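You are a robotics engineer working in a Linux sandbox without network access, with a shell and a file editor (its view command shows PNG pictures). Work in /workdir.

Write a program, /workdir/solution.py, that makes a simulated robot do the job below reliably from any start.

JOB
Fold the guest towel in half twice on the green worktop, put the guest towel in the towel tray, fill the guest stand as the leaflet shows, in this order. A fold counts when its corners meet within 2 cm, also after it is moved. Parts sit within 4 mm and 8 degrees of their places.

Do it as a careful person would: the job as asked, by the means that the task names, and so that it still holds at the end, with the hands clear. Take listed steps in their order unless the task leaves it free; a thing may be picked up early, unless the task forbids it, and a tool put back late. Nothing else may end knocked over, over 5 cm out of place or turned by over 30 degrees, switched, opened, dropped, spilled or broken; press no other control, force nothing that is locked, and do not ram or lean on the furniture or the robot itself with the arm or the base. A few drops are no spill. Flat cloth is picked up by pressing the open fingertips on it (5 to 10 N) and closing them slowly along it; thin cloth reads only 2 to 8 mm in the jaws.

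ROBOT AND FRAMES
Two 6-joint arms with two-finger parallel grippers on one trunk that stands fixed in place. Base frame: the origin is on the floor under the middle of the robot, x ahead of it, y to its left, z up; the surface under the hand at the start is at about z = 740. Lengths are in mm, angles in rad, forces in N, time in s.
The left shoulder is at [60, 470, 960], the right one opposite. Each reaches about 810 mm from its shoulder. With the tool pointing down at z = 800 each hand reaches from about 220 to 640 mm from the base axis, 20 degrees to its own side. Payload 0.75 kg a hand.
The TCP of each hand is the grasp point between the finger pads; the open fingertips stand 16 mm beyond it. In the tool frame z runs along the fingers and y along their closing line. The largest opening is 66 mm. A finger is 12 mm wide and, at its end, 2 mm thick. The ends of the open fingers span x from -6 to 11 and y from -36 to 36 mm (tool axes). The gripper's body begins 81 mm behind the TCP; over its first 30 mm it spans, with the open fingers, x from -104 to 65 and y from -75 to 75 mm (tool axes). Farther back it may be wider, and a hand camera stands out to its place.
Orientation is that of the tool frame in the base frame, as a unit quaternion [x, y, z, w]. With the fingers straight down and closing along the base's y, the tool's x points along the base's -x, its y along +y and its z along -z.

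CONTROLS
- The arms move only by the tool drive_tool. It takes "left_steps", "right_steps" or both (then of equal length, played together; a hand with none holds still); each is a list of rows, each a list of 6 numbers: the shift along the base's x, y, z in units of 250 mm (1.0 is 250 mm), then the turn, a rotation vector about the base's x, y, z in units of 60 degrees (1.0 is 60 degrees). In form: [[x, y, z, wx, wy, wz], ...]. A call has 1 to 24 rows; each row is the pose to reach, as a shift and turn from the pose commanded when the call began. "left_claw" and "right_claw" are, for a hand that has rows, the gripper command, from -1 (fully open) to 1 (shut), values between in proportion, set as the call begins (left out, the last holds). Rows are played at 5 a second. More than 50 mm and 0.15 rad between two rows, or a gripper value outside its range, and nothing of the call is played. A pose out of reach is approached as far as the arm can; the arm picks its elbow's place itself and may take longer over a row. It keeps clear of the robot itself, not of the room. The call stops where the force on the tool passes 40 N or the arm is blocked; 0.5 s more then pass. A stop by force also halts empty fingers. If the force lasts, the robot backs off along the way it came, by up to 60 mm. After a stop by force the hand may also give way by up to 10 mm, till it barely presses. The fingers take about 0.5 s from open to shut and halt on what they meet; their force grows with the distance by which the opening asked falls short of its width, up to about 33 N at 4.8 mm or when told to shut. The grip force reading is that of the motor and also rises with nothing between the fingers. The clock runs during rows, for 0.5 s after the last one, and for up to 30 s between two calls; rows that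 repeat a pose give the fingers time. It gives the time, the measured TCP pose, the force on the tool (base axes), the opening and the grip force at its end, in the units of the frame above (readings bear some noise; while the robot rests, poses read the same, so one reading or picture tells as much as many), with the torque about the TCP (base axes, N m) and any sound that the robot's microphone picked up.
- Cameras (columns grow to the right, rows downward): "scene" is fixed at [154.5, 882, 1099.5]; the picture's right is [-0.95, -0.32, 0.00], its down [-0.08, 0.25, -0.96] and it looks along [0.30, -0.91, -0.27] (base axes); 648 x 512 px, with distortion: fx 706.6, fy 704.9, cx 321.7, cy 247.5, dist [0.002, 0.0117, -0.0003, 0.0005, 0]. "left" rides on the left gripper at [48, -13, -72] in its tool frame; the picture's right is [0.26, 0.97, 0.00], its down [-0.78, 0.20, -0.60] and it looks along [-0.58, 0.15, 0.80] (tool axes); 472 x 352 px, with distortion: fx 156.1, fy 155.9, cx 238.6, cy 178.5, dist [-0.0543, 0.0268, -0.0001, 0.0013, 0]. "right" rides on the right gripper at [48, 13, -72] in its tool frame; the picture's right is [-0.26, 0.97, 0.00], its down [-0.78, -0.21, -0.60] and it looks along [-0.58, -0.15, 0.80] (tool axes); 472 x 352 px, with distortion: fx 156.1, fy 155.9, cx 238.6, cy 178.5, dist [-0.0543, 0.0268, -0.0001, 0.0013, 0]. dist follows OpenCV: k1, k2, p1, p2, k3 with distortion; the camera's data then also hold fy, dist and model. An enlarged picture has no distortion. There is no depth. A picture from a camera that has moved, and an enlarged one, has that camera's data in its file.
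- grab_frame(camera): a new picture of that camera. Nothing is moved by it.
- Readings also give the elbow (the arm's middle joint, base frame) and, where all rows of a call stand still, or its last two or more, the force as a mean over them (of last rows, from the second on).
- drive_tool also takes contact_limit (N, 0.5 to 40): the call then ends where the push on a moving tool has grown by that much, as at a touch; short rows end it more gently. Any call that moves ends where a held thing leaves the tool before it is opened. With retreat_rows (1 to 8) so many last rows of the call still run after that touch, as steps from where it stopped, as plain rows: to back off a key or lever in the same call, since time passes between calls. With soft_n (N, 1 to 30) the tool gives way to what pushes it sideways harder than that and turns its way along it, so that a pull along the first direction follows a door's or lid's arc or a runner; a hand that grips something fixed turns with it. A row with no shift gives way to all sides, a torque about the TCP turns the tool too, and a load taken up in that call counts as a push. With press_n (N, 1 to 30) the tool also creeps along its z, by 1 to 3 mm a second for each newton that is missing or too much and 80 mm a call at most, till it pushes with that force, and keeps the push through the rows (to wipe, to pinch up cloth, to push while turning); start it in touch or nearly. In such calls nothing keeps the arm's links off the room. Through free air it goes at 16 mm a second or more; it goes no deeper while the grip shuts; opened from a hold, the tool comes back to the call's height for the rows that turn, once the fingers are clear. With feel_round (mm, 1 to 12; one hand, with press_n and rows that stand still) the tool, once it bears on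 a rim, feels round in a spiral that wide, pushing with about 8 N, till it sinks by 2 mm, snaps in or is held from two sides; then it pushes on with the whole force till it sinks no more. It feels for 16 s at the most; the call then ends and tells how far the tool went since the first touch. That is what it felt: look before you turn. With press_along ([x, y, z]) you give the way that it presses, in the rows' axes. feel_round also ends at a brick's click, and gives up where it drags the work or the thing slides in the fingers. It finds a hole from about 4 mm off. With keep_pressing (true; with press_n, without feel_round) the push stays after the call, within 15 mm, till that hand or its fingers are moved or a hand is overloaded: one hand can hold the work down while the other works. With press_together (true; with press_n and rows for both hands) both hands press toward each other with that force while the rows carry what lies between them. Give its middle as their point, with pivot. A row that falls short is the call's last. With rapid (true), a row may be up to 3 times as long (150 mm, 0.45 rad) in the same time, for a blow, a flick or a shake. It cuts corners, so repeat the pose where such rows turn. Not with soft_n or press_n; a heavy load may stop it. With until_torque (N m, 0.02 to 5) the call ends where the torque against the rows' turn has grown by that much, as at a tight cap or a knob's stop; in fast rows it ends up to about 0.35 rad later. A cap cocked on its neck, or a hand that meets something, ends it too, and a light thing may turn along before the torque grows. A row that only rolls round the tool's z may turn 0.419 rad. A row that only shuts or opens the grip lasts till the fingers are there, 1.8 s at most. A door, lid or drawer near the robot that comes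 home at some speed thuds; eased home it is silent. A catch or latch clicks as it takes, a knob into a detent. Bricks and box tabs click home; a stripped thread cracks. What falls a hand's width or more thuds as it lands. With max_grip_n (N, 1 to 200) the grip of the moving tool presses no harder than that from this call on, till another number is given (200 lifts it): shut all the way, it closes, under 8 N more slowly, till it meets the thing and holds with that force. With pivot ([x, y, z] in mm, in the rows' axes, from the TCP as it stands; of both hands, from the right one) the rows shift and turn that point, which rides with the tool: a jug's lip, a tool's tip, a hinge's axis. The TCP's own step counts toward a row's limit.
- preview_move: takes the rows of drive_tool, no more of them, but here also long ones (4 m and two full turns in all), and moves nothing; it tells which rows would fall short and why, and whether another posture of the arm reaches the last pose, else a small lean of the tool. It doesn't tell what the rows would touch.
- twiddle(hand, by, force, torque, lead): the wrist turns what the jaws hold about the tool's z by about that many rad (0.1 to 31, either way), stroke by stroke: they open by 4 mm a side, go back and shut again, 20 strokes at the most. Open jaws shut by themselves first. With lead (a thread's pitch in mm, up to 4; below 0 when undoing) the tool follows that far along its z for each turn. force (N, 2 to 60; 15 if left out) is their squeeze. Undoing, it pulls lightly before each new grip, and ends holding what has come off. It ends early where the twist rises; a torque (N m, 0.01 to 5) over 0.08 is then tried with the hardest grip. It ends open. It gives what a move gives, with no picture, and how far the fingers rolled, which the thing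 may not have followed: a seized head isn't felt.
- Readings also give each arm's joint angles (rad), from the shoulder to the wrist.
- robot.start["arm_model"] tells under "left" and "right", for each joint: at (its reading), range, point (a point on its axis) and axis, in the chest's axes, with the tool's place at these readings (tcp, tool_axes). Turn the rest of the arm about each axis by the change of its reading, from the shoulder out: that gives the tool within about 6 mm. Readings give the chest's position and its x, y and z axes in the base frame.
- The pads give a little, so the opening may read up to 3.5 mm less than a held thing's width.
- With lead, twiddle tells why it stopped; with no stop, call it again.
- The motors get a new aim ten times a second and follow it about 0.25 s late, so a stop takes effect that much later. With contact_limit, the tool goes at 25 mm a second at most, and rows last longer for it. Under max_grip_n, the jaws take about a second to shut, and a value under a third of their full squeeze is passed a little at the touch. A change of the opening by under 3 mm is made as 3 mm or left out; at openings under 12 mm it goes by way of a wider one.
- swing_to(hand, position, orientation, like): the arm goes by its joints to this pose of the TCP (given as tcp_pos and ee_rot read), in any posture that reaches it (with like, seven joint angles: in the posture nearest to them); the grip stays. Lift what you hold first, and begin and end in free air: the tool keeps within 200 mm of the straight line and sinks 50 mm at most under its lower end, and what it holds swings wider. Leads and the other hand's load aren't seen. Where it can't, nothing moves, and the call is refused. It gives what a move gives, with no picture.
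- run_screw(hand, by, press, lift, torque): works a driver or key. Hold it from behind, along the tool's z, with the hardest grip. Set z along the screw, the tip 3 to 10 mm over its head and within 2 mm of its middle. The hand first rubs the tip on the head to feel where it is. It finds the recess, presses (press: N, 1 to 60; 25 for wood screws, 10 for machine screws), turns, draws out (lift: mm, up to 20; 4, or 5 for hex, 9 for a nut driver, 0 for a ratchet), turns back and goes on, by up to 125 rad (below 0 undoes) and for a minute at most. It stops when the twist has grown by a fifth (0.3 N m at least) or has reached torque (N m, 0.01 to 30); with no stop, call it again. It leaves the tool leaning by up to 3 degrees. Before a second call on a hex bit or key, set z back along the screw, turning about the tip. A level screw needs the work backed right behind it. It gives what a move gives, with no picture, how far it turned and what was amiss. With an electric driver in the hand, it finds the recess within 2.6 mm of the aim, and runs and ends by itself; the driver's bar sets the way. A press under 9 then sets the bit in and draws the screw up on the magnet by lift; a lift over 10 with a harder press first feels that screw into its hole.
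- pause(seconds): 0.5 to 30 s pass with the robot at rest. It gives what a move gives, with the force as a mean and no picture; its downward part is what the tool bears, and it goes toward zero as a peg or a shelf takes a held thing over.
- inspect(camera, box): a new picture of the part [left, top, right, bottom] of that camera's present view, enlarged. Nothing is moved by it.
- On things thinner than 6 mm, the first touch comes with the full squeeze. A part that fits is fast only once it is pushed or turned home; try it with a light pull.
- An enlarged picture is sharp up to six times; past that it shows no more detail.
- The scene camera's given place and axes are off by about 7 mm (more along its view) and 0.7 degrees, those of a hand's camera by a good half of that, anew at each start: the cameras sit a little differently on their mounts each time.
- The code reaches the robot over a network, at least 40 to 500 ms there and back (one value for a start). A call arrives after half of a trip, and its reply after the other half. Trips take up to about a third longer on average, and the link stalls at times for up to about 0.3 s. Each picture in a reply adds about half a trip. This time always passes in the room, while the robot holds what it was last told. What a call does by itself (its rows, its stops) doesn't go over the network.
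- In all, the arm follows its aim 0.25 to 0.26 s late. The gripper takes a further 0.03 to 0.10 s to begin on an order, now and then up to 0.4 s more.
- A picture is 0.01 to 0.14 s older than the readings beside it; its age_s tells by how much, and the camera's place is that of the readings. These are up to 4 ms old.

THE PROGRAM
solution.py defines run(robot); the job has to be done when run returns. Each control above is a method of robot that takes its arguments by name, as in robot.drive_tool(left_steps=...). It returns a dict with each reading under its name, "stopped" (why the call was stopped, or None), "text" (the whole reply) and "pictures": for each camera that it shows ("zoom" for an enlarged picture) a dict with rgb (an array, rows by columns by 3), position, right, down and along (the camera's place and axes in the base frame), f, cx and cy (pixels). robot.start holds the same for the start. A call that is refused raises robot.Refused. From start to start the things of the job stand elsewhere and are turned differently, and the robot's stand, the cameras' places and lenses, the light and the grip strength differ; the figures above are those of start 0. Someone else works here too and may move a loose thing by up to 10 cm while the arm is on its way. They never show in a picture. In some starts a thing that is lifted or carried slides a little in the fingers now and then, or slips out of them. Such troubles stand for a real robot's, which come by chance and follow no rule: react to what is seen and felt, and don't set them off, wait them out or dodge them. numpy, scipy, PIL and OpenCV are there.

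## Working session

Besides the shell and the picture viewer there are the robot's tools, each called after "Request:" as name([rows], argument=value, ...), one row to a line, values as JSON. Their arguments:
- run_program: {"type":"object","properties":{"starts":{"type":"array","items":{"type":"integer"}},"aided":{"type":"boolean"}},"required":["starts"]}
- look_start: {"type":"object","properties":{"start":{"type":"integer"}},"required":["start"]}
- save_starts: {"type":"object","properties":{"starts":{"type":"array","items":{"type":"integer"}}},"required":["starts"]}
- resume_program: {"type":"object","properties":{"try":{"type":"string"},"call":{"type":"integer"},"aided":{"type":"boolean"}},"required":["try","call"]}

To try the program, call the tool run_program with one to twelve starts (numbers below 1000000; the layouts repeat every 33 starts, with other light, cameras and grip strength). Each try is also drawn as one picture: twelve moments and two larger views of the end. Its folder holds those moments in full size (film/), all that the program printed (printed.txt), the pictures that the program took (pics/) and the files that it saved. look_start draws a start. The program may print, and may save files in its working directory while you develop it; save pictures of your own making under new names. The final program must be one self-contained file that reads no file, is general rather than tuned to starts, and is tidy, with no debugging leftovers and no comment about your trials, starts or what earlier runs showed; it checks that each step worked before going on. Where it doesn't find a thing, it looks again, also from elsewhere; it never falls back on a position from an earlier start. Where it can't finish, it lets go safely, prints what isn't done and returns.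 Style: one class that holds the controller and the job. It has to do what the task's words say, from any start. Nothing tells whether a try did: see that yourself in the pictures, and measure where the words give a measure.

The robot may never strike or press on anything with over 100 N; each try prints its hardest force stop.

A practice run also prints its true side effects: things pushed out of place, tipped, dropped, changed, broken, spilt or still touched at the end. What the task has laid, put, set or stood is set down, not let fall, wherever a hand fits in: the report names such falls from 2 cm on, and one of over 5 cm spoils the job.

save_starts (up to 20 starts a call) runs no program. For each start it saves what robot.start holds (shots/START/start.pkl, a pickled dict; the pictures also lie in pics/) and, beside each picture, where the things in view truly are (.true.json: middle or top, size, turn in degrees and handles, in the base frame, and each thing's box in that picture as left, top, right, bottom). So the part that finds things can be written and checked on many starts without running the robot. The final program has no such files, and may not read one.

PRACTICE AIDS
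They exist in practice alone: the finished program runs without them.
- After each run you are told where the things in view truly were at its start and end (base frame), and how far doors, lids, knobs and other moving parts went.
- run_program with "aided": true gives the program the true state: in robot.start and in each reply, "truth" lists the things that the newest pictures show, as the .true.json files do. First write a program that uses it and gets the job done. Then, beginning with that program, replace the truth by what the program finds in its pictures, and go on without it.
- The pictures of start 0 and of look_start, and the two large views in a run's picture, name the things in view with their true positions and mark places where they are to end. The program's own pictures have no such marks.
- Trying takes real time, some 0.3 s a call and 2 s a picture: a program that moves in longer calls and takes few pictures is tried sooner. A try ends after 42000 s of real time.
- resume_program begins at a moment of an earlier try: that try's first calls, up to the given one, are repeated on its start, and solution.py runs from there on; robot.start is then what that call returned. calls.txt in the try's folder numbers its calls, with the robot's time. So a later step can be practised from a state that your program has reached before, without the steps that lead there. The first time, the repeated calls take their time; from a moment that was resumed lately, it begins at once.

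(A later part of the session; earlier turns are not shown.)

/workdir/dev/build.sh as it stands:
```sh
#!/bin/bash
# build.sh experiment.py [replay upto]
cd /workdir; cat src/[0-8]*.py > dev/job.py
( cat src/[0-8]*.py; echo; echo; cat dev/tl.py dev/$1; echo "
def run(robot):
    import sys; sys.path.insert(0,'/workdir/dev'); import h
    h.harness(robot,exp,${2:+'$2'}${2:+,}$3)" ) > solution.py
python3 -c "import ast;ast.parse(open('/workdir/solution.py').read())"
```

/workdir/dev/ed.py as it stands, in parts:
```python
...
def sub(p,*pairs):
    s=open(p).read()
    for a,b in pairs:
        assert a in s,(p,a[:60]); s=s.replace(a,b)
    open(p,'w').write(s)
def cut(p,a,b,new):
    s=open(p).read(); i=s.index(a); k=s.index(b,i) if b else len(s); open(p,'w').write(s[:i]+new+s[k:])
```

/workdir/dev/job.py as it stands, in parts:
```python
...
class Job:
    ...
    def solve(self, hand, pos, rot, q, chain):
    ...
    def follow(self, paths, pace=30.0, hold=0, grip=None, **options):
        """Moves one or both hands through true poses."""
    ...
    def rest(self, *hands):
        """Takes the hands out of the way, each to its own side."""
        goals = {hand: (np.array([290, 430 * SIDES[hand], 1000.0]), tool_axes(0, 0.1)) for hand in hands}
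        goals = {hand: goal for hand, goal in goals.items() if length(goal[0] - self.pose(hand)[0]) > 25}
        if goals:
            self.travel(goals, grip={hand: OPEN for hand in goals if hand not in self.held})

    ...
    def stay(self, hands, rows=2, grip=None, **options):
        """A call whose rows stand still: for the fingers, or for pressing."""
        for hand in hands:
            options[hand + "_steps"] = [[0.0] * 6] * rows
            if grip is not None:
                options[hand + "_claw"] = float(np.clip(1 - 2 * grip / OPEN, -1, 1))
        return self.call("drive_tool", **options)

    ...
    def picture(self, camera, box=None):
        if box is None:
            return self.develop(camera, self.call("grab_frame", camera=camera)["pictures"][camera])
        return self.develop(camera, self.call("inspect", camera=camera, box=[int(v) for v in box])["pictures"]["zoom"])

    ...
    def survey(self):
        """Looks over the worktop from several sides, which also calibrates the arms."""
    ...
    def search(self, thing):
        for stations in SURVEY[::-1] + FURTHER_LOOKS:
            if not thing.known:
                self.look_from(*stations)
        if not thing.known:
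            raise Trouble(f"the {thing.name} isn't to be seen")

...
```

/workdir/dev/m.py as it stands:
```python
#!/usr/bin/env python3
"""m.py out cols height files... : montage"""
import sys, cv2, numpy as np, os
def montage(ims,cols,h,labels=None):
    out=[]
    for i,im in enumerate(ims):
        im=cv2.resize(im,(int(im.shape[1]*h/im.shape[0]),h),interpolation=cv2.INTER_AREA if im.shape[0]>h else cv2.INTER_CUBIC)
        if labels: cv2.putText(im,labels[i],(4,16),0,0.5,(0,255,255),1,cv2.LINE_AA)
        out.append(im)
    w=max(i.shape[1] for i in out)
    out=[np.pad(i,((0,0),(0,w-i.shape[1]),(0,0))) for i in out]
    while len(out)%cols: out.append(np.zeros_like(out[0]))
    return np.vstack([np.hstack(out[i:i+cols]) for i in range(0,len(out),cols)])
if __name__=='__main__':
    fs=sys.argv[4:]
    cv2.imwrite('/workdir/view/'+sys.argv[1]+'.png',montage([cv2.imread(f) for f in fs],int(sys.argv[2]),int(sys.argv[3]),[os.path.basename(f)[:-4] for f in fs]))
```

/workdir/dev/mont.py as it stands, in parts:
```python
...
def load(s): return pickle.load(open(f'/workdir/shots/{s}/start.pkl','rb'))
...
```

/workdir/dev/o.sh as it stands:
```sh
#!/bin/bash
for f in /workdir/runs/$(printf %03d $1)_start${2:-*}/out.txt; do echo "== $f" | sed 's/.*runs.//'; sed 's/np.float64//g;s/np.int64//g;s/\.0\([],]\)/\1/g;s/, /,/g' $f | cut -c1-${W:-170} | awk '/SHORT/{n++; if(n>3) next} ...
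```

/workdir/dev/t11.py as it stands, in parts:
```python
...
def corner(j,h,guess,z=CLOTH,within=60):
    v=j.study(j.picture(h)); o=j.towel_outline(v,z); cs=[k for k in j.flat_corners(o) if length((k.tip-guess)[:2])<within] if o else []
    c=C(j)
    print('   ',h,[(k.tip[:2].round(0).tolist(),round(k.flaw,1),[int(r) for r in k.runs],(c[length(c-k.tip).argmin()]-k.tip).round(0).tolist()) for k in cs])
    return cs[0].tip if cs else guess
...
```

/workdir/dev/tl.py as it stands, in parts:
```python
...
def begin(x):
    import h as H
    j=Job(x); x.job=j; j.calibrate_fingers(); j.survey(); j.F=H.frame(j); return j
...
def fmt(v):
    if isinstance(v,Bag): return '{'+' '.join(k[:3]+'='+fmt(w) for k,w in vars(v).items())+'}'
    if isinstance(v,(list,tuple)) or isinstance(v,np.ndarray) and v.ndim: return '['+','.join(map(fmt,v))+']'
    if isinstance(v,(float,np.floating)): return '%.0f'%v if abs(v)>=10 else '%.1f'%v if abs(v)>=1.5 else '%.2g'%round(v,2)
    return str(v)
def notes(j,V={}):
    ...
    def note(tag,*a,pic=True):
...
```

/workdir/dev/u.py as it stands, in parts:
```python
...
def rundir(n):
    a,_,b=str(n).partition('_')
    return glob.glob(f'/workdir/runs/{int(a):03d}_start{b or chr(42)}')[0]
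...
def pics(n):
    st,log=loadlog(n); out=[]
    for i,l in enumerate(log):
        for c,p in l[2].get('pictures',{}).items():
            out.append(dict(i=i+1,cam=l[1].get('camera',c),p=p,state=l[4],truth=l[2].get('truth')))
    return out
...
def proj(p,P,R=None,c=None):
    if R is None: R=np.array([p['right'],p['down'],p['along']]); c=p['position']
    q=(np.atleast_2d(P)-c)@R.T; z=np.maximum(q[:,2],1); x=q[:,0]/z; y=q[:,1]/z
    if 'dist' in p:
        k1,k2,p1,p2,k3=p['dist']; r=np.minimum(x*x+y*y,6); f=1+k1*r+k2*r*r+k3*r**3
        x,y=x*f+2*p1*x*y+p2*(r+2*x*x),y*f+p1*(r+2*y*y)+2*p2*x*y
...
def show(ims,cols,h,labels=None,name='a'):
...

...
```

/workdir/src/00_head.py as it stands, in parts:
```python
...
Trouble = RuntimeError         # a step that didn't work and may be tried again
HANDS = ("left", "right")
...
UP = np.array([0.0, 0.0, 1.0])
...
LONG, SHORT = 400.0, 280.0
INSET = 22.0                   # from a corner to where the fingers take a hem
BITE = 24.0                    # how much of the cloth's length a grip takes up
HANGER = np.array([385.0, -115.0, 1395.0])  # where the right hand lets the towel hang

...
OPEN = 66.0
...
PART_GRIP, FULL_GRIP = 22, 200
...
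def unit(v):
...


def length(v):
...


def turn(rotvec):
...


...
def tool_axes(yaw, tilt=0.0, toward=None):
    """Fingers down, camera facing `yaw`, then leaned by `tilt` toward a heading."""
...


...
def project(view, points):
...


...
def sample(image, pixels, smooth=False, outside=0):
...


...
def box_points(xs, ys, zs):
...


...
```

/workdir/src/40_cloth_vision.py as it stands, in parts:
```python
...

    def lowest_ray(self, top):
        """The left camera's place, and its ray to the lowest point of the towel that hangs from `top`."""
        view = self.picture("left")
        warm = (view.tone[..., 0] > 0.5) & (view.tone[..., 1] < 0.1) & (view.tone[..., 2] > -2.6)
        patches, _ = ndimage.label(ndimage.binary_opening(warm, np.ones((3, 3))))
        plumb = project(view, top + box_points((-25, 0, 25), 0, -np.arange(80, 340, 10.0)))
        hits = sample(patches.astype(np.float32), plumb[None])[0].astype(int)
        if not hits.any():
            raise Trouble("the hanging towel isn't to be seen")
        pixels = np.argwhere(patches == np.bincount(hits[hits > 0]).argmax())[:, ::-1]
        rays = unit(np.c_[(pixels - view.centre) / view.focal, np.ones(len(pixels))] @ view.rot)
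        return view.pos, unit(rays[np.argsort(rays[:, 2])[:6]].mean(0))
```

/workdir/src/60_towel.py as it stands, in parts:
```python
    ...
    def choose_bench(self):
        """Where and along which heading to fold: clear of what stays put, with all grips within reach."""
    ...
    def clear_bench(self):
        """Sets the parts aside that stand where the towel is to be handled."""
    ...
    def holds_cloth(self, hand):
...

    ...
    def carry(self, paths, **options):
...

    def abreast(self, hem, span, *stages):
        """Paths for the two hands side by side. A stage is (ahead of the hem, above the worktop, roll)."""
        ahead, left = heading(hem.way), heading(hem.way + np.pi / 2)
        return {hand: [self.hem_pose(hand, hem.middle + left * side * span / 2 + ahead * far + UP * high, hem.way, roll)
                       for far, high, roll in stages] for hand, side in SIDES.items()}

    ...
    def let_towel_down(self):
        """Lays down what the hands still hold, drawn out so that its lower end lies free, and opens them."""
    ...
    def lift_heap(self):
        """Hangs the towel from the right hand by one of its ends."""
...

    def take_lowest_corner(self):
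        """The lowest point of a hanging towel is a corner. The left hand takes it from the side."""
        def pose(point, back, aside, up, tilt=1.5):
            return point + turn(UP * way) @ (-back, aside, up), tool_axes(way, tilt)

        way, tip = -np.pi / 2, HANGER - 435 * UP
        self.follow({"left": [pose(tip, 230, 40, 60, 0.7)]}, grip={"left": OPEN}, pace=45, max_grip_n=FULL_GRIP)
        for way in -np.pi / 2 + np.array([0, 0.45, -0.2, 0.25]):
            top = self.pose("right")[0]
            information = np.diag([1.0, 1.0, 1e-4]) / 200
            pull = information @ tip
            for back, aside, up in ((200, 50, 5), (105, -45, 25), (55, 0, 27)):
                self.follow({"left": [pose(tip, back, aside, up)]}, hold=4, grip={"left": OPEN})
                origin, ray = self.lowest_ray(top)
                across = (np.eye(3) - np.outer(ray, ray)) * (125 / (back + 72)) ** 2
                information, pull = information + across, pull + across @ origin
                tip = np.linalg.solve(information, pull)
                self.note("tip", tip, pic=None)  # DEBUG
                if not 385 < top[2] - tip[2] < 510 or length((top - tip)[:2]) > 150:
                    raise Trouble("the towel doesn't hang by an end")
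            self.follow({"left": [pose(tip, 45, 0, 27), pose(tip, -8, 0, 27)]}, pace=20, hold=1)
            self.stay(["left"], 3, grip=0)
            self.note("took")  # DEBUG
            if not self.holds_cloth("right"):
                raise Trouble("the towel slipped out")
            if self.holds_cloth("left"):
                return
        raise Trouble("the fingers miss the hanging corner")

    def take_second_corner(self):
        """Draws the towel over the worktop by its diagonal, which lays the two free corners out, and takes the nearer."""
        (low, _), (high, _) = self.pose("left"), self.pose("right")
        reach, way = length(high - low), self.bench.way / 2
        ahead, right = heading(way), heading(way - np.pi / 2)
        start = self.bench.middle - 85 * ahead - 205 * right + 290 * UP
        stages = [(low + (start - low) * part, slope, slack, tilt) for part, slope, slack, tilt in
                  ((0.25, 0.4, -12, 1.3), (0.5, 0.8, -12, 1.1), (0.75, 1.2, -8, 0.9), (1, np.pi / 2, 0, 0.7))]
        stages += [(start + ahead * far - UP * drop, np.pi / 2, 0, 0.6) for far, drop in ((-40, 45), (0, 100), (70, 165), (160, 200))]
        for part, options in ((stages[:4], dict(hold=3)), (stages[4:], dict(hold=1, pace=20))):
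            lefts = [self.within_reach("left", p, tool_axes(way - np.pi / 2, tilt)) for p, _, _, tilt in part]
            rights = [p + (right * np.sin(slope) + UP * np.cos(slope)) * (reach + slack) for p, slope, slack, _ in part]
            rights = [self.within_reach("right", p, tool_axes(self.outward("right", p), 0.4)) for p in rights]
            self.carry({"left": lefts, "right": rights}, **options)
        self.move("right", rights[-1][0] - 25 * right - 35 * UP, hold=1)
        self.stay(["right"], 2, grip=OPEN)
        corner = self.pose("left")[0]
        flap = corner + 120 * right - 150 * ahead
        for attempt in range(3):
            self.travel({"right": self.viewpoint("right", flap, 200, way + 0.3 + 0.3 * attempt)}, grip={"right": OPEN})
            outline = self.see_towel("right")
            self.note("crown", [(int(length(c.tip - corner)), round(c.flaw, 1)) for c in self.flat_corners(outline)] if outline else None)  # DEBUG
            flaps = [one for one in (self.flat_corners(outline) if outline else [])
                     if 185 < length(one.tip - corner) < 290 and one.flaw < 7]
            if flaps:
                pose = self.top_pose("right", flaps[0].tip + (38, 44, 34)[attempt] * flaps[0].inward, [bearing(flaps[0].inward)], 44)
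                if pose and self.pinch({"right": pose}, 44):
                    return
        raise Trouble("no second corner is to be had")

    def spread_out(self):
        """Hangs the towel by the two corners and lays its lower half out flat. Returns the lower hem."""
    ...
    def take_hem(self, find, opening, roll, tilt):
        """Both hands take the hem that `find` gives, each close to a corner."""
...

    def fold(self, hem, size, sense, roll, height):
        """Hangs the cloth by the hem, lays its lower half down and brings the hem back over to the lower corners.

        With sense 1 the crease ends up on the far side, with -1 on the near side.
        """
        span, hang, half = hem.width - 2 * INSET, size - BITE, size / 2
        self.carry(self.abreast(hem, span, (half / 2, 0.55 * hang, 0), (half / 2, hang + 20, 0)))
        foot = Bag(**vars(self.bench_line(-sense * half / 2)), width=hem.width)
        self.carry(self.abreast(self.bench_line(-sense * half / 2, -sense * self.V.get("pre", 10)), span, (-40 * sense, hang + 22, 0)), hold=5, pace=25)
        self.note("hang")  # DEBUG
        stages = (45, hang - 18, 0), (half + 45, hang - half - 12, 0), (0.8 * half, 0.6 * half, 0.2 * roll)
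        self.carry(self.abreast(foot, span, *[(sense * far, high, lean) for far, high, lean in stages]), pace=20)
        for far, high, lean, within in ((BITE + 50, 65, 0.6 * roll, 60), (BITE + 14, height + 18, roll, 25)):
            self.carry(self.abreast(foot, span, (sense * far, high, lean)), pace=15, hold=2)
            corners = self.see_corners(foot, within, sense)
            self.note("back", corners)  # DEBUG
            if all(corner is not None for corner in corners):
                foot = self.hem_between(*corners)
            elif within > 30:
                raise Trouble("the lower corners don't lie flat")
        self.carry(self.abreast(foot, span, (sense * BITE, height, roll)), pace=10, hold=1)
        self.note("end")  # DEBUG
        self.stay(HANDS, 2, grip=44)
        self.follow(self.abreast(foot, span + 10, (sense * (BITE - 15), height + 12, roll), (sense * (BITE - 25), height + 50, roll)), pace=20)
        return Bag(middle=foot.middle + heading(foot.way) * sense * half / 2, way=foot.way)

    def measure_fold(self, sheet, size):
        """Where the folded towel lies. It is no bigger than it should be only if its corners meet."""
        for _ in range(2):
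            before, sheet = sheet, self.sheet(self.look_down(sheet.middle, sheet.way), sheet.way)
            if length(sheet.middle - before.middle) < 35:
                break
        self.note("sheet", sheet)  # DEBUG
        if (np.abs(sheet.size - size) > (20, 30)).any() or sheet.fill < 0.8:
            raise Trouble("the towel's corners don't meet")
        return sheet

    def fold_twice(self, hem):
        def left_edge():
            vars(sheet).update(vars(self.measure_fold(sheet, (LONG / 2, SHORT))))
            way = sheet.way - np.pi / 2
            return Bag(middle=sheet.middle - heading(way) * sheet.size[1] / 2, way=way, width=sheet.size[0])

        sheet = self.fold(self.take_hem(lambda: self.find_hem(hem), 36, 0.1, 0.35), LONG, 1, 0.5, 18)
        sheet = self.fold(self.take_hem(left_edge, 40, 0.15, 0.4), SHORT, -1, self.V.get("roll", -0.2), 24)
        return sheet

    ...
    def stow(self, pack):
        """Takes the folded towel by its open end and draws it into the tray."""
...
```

View /workdir/view/a.png

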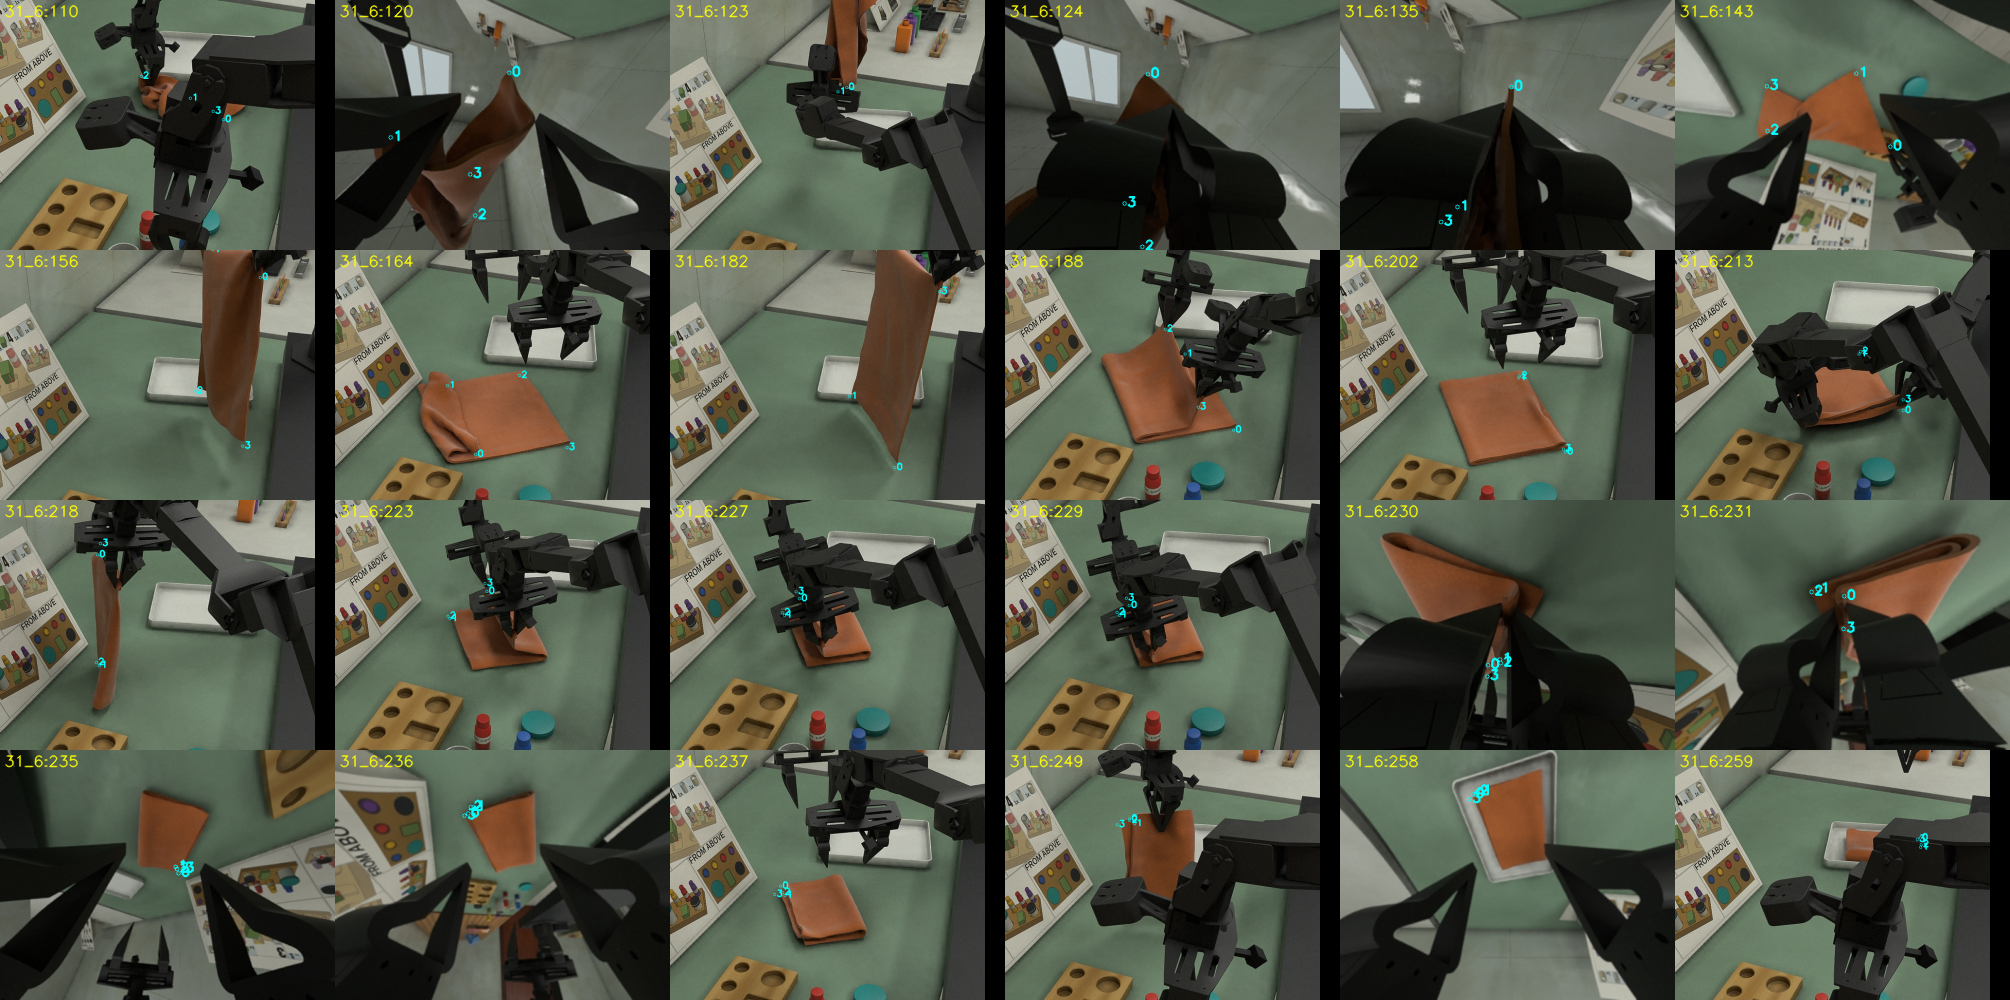

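```bash
cd /workdir/dev; python3 -c "
from u import *
import u
ims=[];lab=[]
for r,s in (('31_1',[129,131,133,136,137,140]),('31_9',[94,96,98,102,109,110]),('31_14',[125,127,129,133,141,142])):
  for q in pics(r):
    if q['i'] in s:
        im=q['p']['rgb'].copy(); t=[t for t in q['truth'] or [] if t['name']=='guest towel']
        if t:
            for k,uv in enumerate(proj(q['p'],np.array(t[0]['own_corners']))):
                if np.abs(uv).max()<2000: cv2.circle(im,tuple(uv.astype(int)),3,(0,255,255),1); cv2.putText(im,str(k),tuple(uv.astype(int)+4),0,0.6,(0,255,255),2)
        ims.append(im); lab.append(r+':%d'%q['i'])
show(ims,6,250,lab)
"
```

```text
(no output)
```

View /workdir/view/a.png

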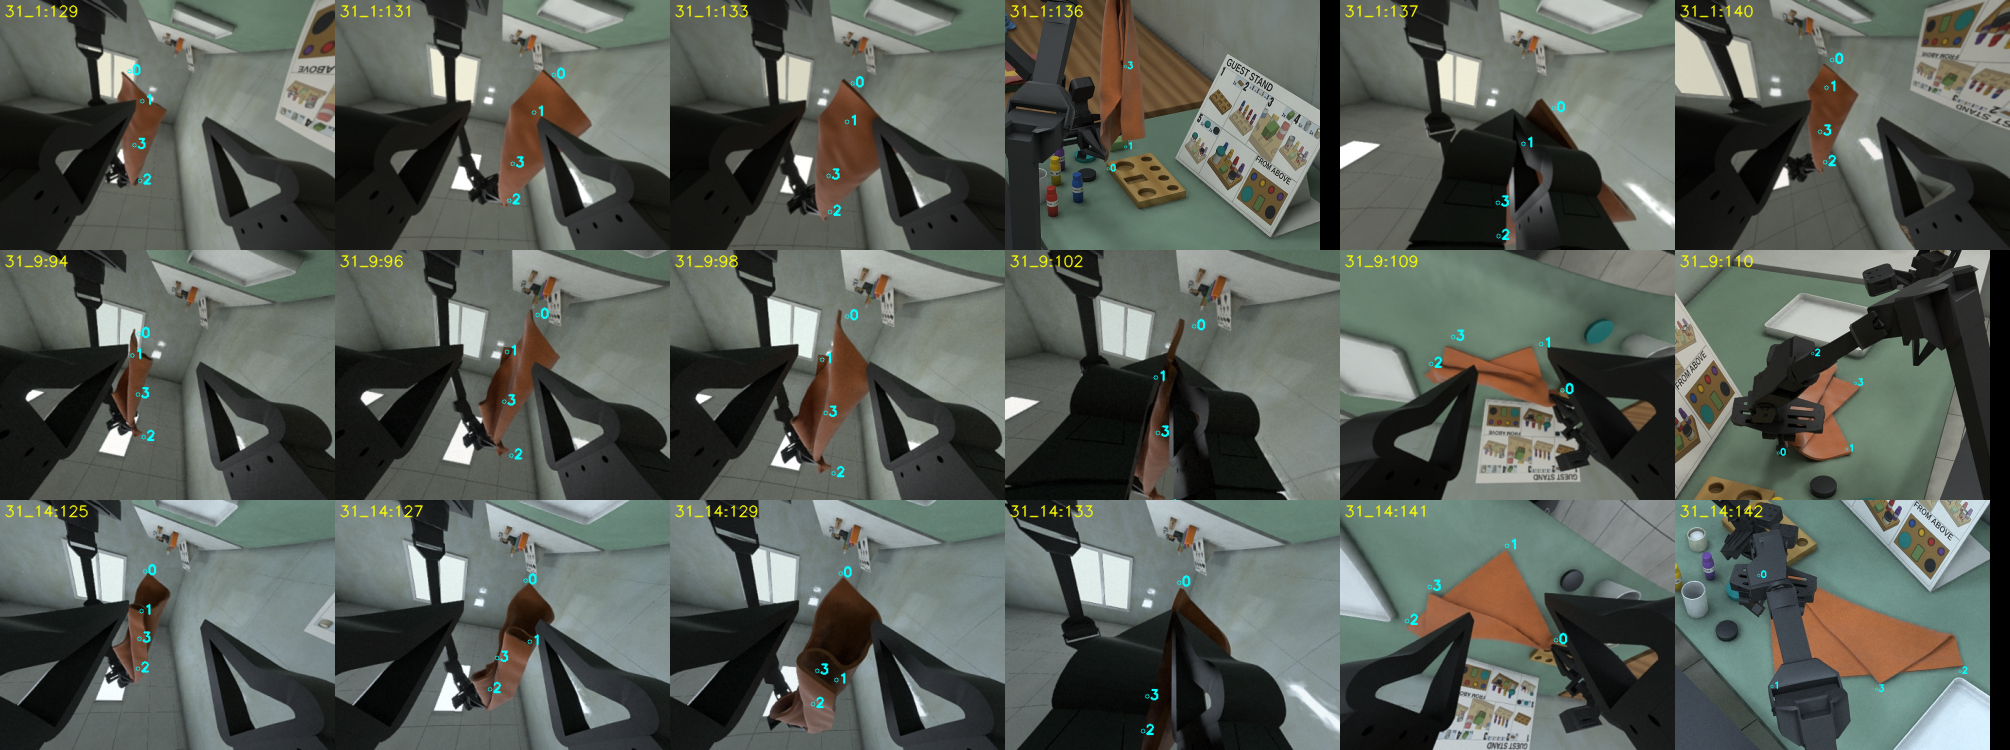

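```bash
cd /workdir/dev; cat ed.py; cat > sl.py <<'E'
from u import *
import sys,re
for r in sys.argv[1:]:
    r,a,b=r.split(':')
    m=re.search(r'mid=\[(-?[\d.]+),(-?[\d.]+),740\] way=([\d.]+)',open(rundir(r)+'/out.txt').read()); mid=np.array([float(m[1]),float(m[2]),740]); R=Rot.from_rotvec([0,0,float(m[3])]).as_matrix()
    st,log=pickle.load(open(rundir(r)+'/log.pkl','rb')); last=None
    for i,l in enumerate(log):
        t=[t for t in l[2].get('truth') or [] if t['name']=='guest towel']
        if t and int(a)<=i+1<=int(b):
            c=((np.array(t[0]['own_corners'])-mid)@R).round().astype(int).tolist()
            if c!=last: print(r,i+1,l[0],c)
            last=c
E
python3 sl.py 31_14:200:236 31_6:203:237; python3 -c "
from u import *
ims=[];lab=[]
for r,s in (('31_14',[212,213,220,221,229,230,234,235]),('31_6',[214,215,221,222])):
  for q in pics(r):
    if q['i'] in s: ims.append(q['p']['rgb'][20:260,80:400]); lab.append(r+':%d'%q['i'])
show(ims,4,360,lab)
"
```

```text
import os
os.chdir('/workdir/src')
def sub(p,*pairs):
    s=open(p).read()
    for a,b in pairs:
        assert a in s,(p,a[:60]); s=s.replace(a,b)
    open(p,'w').write(s)
def cut(p,a,b,new):
    s=open(p).read(); i=s.index(a); k=s.index(b,i) if b else len(s); open(p,'w').write(s[:i]+new+s[k:])
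31_14 200 drive_tool [[-91, 145, 3], [-91, -134, 3], [-90, -131, 9], [-88, 145, 9]]
31_14 208 drive_tool [[-91, 145, 3], [-91, -134, 3], [-90, -131, 9], [-90, 145, 11]]
31_14 209 drive_tool [[-87, 132, 6], [-94, -116, 3], [-92, -115, 9], [-82, 137, 23]]
31_14 210 drive_tool [[-89, 135, 36], [-91, -110, 3], [-89, -109, 9], [-85, 140, 53]]
31_14 214 drive_tool [[-81, 78, 283], [-83, 92, 27], [-89, 85, 36], [-64, 78, 307]]
31_14 215 drive_tool [[108, -91, 268], [115, -78, 14], [123, -88, 28], [90, -70, 288]]
31_14 216 drive_tool [[110, -95, 273], [117, -93, 19], [128, -102, 34], [91, -73, 292]]
31_14 217 inspect [[110, -95, 273], [111, -93, 19], [123, -101, 34], [91, -73, 292]]
31_14 218 drive_tool [[-50, -99, 99], [76, -96, 3], [68, -106, 9], [-48, -77, 120]]
31_14 219 drive_tool [[-4, -103, 66], [76, -96, 3], [68, -106, 9], [-3, -80, 87]]
31_14 223 drive_tool [[33, -104, 45], [76, -96, 3], [68, -106, 9], [30, -82, 66]]
31_14 227 drive_tool [[51, -103, 29], [82, -95, 3], [73, -104, 13], [44, -81, 50]]
31_14 231 drive_tool [[47, -108, 29], [70, -100, 3], [60, -110, 11], [62, -91, 46]]
31_14 232 drive_tool [[69, -107, 28], [80, -98, 3], [72, -109, 9], [98, -102, 12]]
31_6 203 drive_tool [[-97, 151, 5], [-86, -125, 3], [-89, -125, 8], [-94, 148, 11]]
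31_6 210 drive_tool [[-96, 153, 5], [-86, -125, 3], [-89, -125, 9], [-93, 147, 14]]
31_6 211 drive_tool [[-90, 142, 5], [-91, -105, 3], [-92, -107, 8], [-87, 141, 30]]
31_6 212 drive_tool [[-96, 142, 36], [-88, -103, 3], [-91, -104, 9], [-92, 143, 62]]
31_6 216 drive_tool [[-89, 84, 278], [-95, 94, 25], [-98, 75, 28], [-83, 80, 303]]
31_6 217 drive_tool [[105, -81, 266], [112, -71, 13], [115, -74, 20], [99, -75, 291]]
31_6 218 inspect [[105, -81, 266], [110, -72, 13], [115, -74, 20], [99, -75, 291]]
31_6 219 drive_tool [[-52, -90, 90], [68, -94, 3], [73, -98, 8], [-48, -81, 115]]
31_6 220 drive_tool [[-11, -92, 62], [70, -94, 3], [73, -97, 8], [-3, -84, 86]]
31_6 224 drive_tool [[38, -94, 41], [70, -94, 3], [73, -97, 8], [47, -85, 64]]
31_6 228 drive_tool [[49, -94, 25], [70, -94, 3], [74, -98, 9], [57, -86, 49]]
31_6 232 drive_tool [[67, -89, 48], [70, -94, 3], [74, -98, 8], [74, -81, 48]]
31_6 233 drive_tool [[79, -95, 28], [70, -94, 3], [74, -98, 9], [93, -88, 13]]
```

View /workdir/view/a.png

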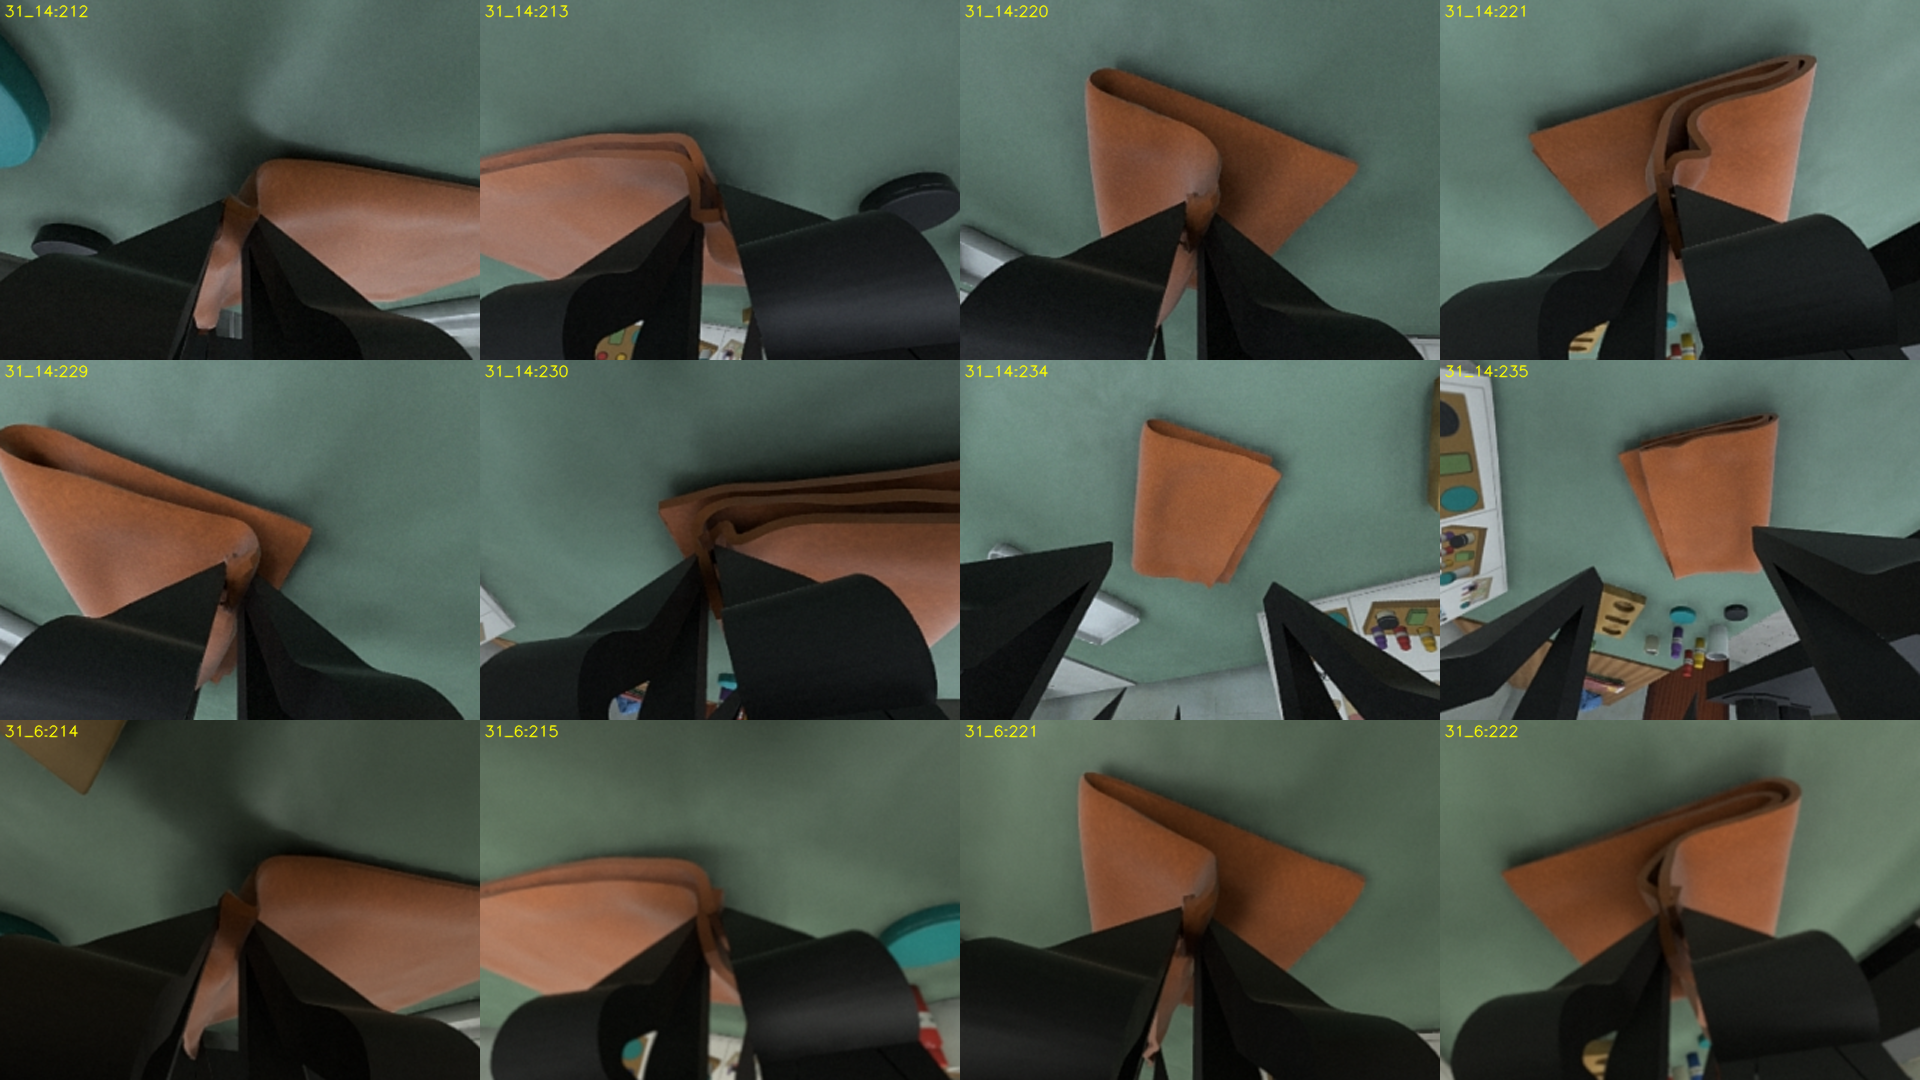

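```bash
cd /workdir/dev; grep -n "sense\|fold(" old24.py t1[0-3].py | cut -c1-200 | head -30; for r in 22 23 24; do W=190 N=16 ./o.sh $r; done
```

```text
022_start14/out.txt
[100 t173 r9] 1open [[263,-1,743],[422,-230,742],[430,-223,753],[271,1,757]] L [291.  -1. 774.] 43.7 R [ 426. -213.  773.] 44.2
[102 t176 r9] 1done [[263,-1,743],[419,-232,744],[426,-225,753],[266,-2,749]] L [335.  33. 909.] 43.7 R [ 487. -174.  914.] 44.2
    left [([266,1],(3.0),[120,120],[-2,-2,3])]
    left [([431,114],(4.5),[120,60],[-165,-117,9])]
    right [([419,-231],(5.2),[120,120],[-0,-1,4])]
length 200.76448825831406
[116 t193 r9] grip [[3.4,0.1,11.6],[-0.9,3.2,-1.8]] [[5.7,-0.3,1.1],[-0.5,5.8,-1.2]] [3,9] [{},{0: [19,5,1],3: [17,8,-5]}]
[119 t209 r64] 2hang [[489,-207,1029],[498,-231,768],[505,-238,780],[490,-205,1039]] L [ 502.  -16. 1034.] 3.0 R [ 493. -187. 1038.] 5.5
[121 t213 r86] 2fwd [[259,-182,861],[449,-234,744],[442,-238,753],[260,-180,872]] L [281.   5. 864.] 3.0 R [ 264. -166.  868.] 5.5
[123 t216 r101] 2back [[381,-194,798],[449,-234,744],[442,-238,753],[382,-192,808]] L [404. -10. 810.] 3.0 R [ 386. -177.  806.] 5.5
    left [([505,-47],(10.3),[120,68],[-56,-187,4])]
    right [([451,-235],(3.9),[120,120],[-2,2,4])]
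[129 t220 r124] 2end [[424,-231,770],[465,-237,744],[456,-240,761],[424,-229,780]] L [472. -50. 773.] 2.8 R [ 431. -213.  780.] 5.5
[133 t222 r136] 2open [[437,-227,774],[462,-236,744],[457,-239,755],[447,-228,784]] L [473. -49. 772.] 43.7 R [ 432. -213.  779.] 43.7
[135 t225 r144] 2done [[440,-230,771],[463,-236,744],[457,-240,752],[463,-236,763]] L [448. -42. 912.] 43.9 R [ 397. -210.  914.] 43.7
[137 t225 r145] end
023_start14/out.txt
    left [([505,-47],(10.3),[120,68],[-56,-187,4])]
    right [([451,-235],(3.9),[120,120],[-2,2,4])]
[129 t220 r9] 2end [[424,-231,770],[465,-237,744],[456,-240,761],[424,-229,780]] L [472. -50. 773.] 2.8 R [ 431. -213.  780.] 5.5
[133 t222 r9] 2open [[437,-227,774],[462,-236,744],[457,-239,755],[447,-228,784]] L [473. -49. 772.] 43.7 R [ 432. -213.  779.] 43.7
[135 t225 r9] 2done [[440,-230,771],[463,-236,744],[457,-240,752],[463,-236,763]] L [448. -42. 912.] 43.9 R [ 397. -210.  914.] 43.7
variant side='open'
    right [([468,-236],(7.8),[116,6],[-5,0,4])]
    right [([322,-213],(4.1),[120,120],[118,-16,31])]
tray [ 469.6 -382.7  740. ] [1.  0.1 0. ]
grip [0.2 0.5 0.3] [2.  1.7 1.3] 11.3
[151 t254 r68] lift [[467,-101,997],[465,-157,954],[468,-148,975],[485,-130,984]] L [300. 229. 939.] 43.9 R [ 416. -105.  971.] 10.1
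[153 t258 r87] over [[617,-412,1001],[541,-426,954],[546,-424,972],[578,-443,989]] L [300. 229. 939.] 43.9 R [ 583. -369.  979.] 9.9
[157 t265 r133] down [[410,-439,808],[362,-449,747],[360,-445,759],[367,-458,779]] L [300. 229. 939.] 43.9 R [ 391. -391.  782.] 9.7
[160 t266 r145] open [[363,-440,783],[363,-460,748],[360,-454,758],[363,-460,766]] L [300. 229. 939.] 43.9 R [ 391. -390.  782.] 49.7
[163 t270 r156] done [[359,-445,769],[364,-463,748],[361,-459,755],[364,-464,765]] L [300. 229. 939.] 43.9 R [ 473. -381.  952.] 49.7
[163 t270 r156] end
024_start14/out.txt
    right [([451,-235],(3.9),[120,120],[-2,2,4])]
[129 t220 r9] 2end [[424,-231,770],[465,-237,744],[456,-240,761],[424,-229,780]] L [472. -50. 773.] 2.8 R [ 431. -213.  780.] 5.5
[133 t222 r9] 2open [[437,-227,774],[462,-236,744],[457,-239,755],[447,-228,784]] L [473. -49. 772.] 43.7 R [ 432. -213.  779.] 43.7
[135 t225 r9] 2done [[440,-230,771],[463,-236,744],[457,-240,752],[463,-236,763]] L [448. -42. 912.] 43.9 R [ 397. -210.  914.] 43.7
variant side='crease'
    right [([468,-236],(7.7),[120,6],[-5,0,4])]
    right [([322,-213],(4.1),[120,120],[118,-16,31])]
tray [ 469.6 -382.8  740. ] [1.  0.1 0. ]
grip [ 0.2 -0.9 -1.4] [ 3.9 -0.6  0.3] 9.2
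[153 t253 r76] lift [[418,-213,807],[375,-176,752],[394,-204,766],[411,-209,776]] L [300. 229. 939.] 43.9 R [ 418. -124.  911.] 8.3
[156 t259 r109] over [[536,-271,810],[522,-326,757],[522,-315,766],[533,-284,779]] L [300. 229. 939.] 43.9 R [ 462. -300.  921.] 8.3
  SHORT 157 [0.602,0.527] [0.103,0.965] ['right hand out of reach,approached as far as the arm can: row 6 (row 6: joint 6 at its end (1 is at the shoulder); short by 5.0 mm and 0.017 rad)']
[159 t261 r123] down [[538,-299,755],[537,-328,748],[536,-322,754],[538,-286,747]] L [300. 229. 939.] 43.9 R [ 464. -334.  864.] 8.1
[162 t263 r133] open [[545,-302,769],[540,-328,747],[539,-322,751],[544,-285,749]] L [300. 229. 939.] 43.9 R [ 464. -334.  863.] 50.6
[165 t266 r140] done [[544,-301,769],[542,-329,747],[541,-323,752],[545,-286,751]] L [300. 229. 939.] 43.9 R [ 469. -383.  966.] 50.6
[165 t266 r140] end
```

```bash
cd /workdir/dev; cat > e.py <<'E'
from ed import *
cut('40_cloth_vision.py','    def lowest_ray(self, top):',None,'''    def lowest_ray(self, top, distance):
        """The left camera's place, and its ray to the cloth just above the lowest point of the hanging towel."""
        view = self.picture("left")
        warm = (view.tone[..., 0] > 0.5) & (view.tone[..., 1] < 0.1) & (view.tone[..., 2] > -2.6)
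        patches, _ = ndimage.label(ndimage.binary_opening(warm, np.ones((3, 3))))
        plumb = project(view, top + box_points((-25, 0, 25), 0, -np.arange(80, 340, 10.0)))
        hits = sample(patches.astype(np.float32), plumb[None])[0].astype(int)
        if not hits.any():
            raise Trouble("the hanging towel isn't to be seen")
        pixels = np.argwhere(patches == np.bincount(hits[hits > 0]).argmax())[:, ::-1]
        rays = np.c_[(pixels - view.centre) / view.focal, np.ones(len(pixels))] @ view.rot
        points = rays * distance / length(rays[:, :2])[:, None]
        above = points - points[np.argsort(points[:, 2])[:6]].mean(0)
        near = length(above[:, :2]) < 45
        return view.pos, unit(points[near][np.argsort(np.abs(above[near, 2] - 25))[:60]].mean(0))
''')
cut('60_towel.py','    def take_lowest_corner(self):','    def take_second_corner','''    def take_lowest_corner(self):
        """The lowest point of a hanging towel is a corner. The left hand takes it from the side and from below."""
        def pose(back, aside, up, tilt=1.5):
            return aim + turn(UP * way) @ (-back, aside, up), tool_axes(way, tilt)

        way, aim = -np.pi / 2, HANGER - 405 * UP
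        self.follow({"left": [pose(220, 50, 40, 0.7)]}, grip={"left": OPEN}, pace=45, max_grip_n=FULL_GRIP)
        for way, higher in zip(-np.pi / 2 + np.array([0, 0.35, -0.2, 0.2]), (2, 6, 10, 12)):
            top = self.pose("right")[0]
            information = np.diag([1.0, 1.0, 1e-4]) / 200
            pull = information @ aim
            for back, aside, up, weight in ((140, 65, -20, 0.15), (90, -60, -5, 1), (75, 50, 0, 1)):
                self.follow({"left": [pose(back, aside, up)]}, hold=4, grip={"left": OPEN})
                origin, ray = self.lowest_ray(top, np.hypot(back + 72, aside))
                across = (np.eye(3) - np.outer(ray, ray)) * weight
                information, pull = information + across, pull + across @ origin
                aim = np.linalg.solve(information, pull)
                self.note("tip", aim, pic=None)  # DEBUG
                if not 345 < top[2] - aim[2] < 490 or length((top - aim)[:2]) > 150:
                    raise Trouble("the towel doesn't hang by an end")
            self.follow({"left": [pose(40, 0, -25), pose(-8, 0, -25), pose(-10, 0, higher)]}, pace=18, hold=1)
            self.stay(["left"], 3, grip=0)
            self.note("took")  # DEBUG
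            if not self.holds_cloth("right"):
                raise Trouble("the towel slipped out")
            if self.holds_cloth("left"):
                return
        raise Trouble("the fingers miss the hanging corner")

''')
sub('60_towel.py',('if 185 < length(one.tip - corner) < 290','if 150 < length(one.tip - corner) < 290'),
('def fold(self, hem, size, sense, roll, height):','def fold(self, hem, size, sense, roll, height, bite, aside=0.0):'),
('size - BITE, size / 2','size - bite, size / 2'),
('((BITE + 50, 65, 0.6 * roll, 60), (BITE + 14, height + 18, roll, 25))','((bite + 50, 65, 0.6 * roll, 60), (bite + 14, height + 18, roll, 25))'),
('self.carry(self.abreast(foot, span, (sense * far, high, lean)), pace=15, hold=2)','self.carry(self.abreast(foot, span, (sense * far, high, lean), aside=aside), pace=15, hold=2)'),
('(sense * BITE, height, roll)), pace=10','(sense * bite, height, roll), aside=aside), pace=10'),
('(sense * (BITE - 15), height + 12, roll), (sense * (BITE - 25), height + 50, roll))','(sense * (bite - 15), height + 12, roll), (sense * (bite - 25), height + 50, roll), aside=aside)'),
('def abreast(self, hem, span, *stages):','def abreast(self, hem, span, *stages, aside=0.0):'),
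('left * side * span / 2 + ahead * far','left * (side * span / 2 + aside) + ahead * far'),
('LONG, 1, 0.5, 18)','LONG, 1, 0.5, 18, 22, self.V.get("aside", -8))'),
('self.take_hem(left_edge, 40, 0.15, 0.4), SHORT, -1, self.V.get("roll", -0.2), 24)','self.take_hem(left_edge, 46, 0.15, 0.4), SHORT, self.V["sense"], self.V["roll"], 26, self.V["bite"])'),
('> (20, 30)).any()','> (30, 35)).any()'),
)
sub('00_head.py',('BITE = 24.0                    # how much of the cloth\'s length a grip takes up\n',''))
E
python3 e.py; cat > w2.py <<'E'
def exp(x):
    j=begin(x); vs=[dict(sense=1,roll=0.5,bite=31),dict(sense=-1,roll=-0.2,bite=36),dict(sense=1,roll=0.5,bite=31)]
    for k,V in enumerate(vs):
        try:
            notes(j,V)
            if k: j.survey()
            j.bench=j.choose_bench(); print('CYCLE',V,fmt(j.bench))
            j.clear_bench()
            j.lift_heap(); j.take_lowest_corner(); j.take_second_corner()
            p=j.fold_twice(j.spread_out())
            if k==len(vs)-1: j.stow(p)
            else: j.measure_fold(p,(140,200))
        except Trouble as t:
            print('TROUBLE',len(x.log),t); j.let_towel_down(); j.note('down')
    j.rest(*HANDS)
E
./build.sh w2.py
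cat > t.sh <<'E'
#!/bin/bash
W=400 N=999 ./o.sh $1 $2 | grep -Ev "${X:-PLAN|sunk|pressed| tip | edge | hover | back | hang | end  }" | cut -c1-${W:-150}
E
chmod +x t.sh
```

```text
(no output)
```

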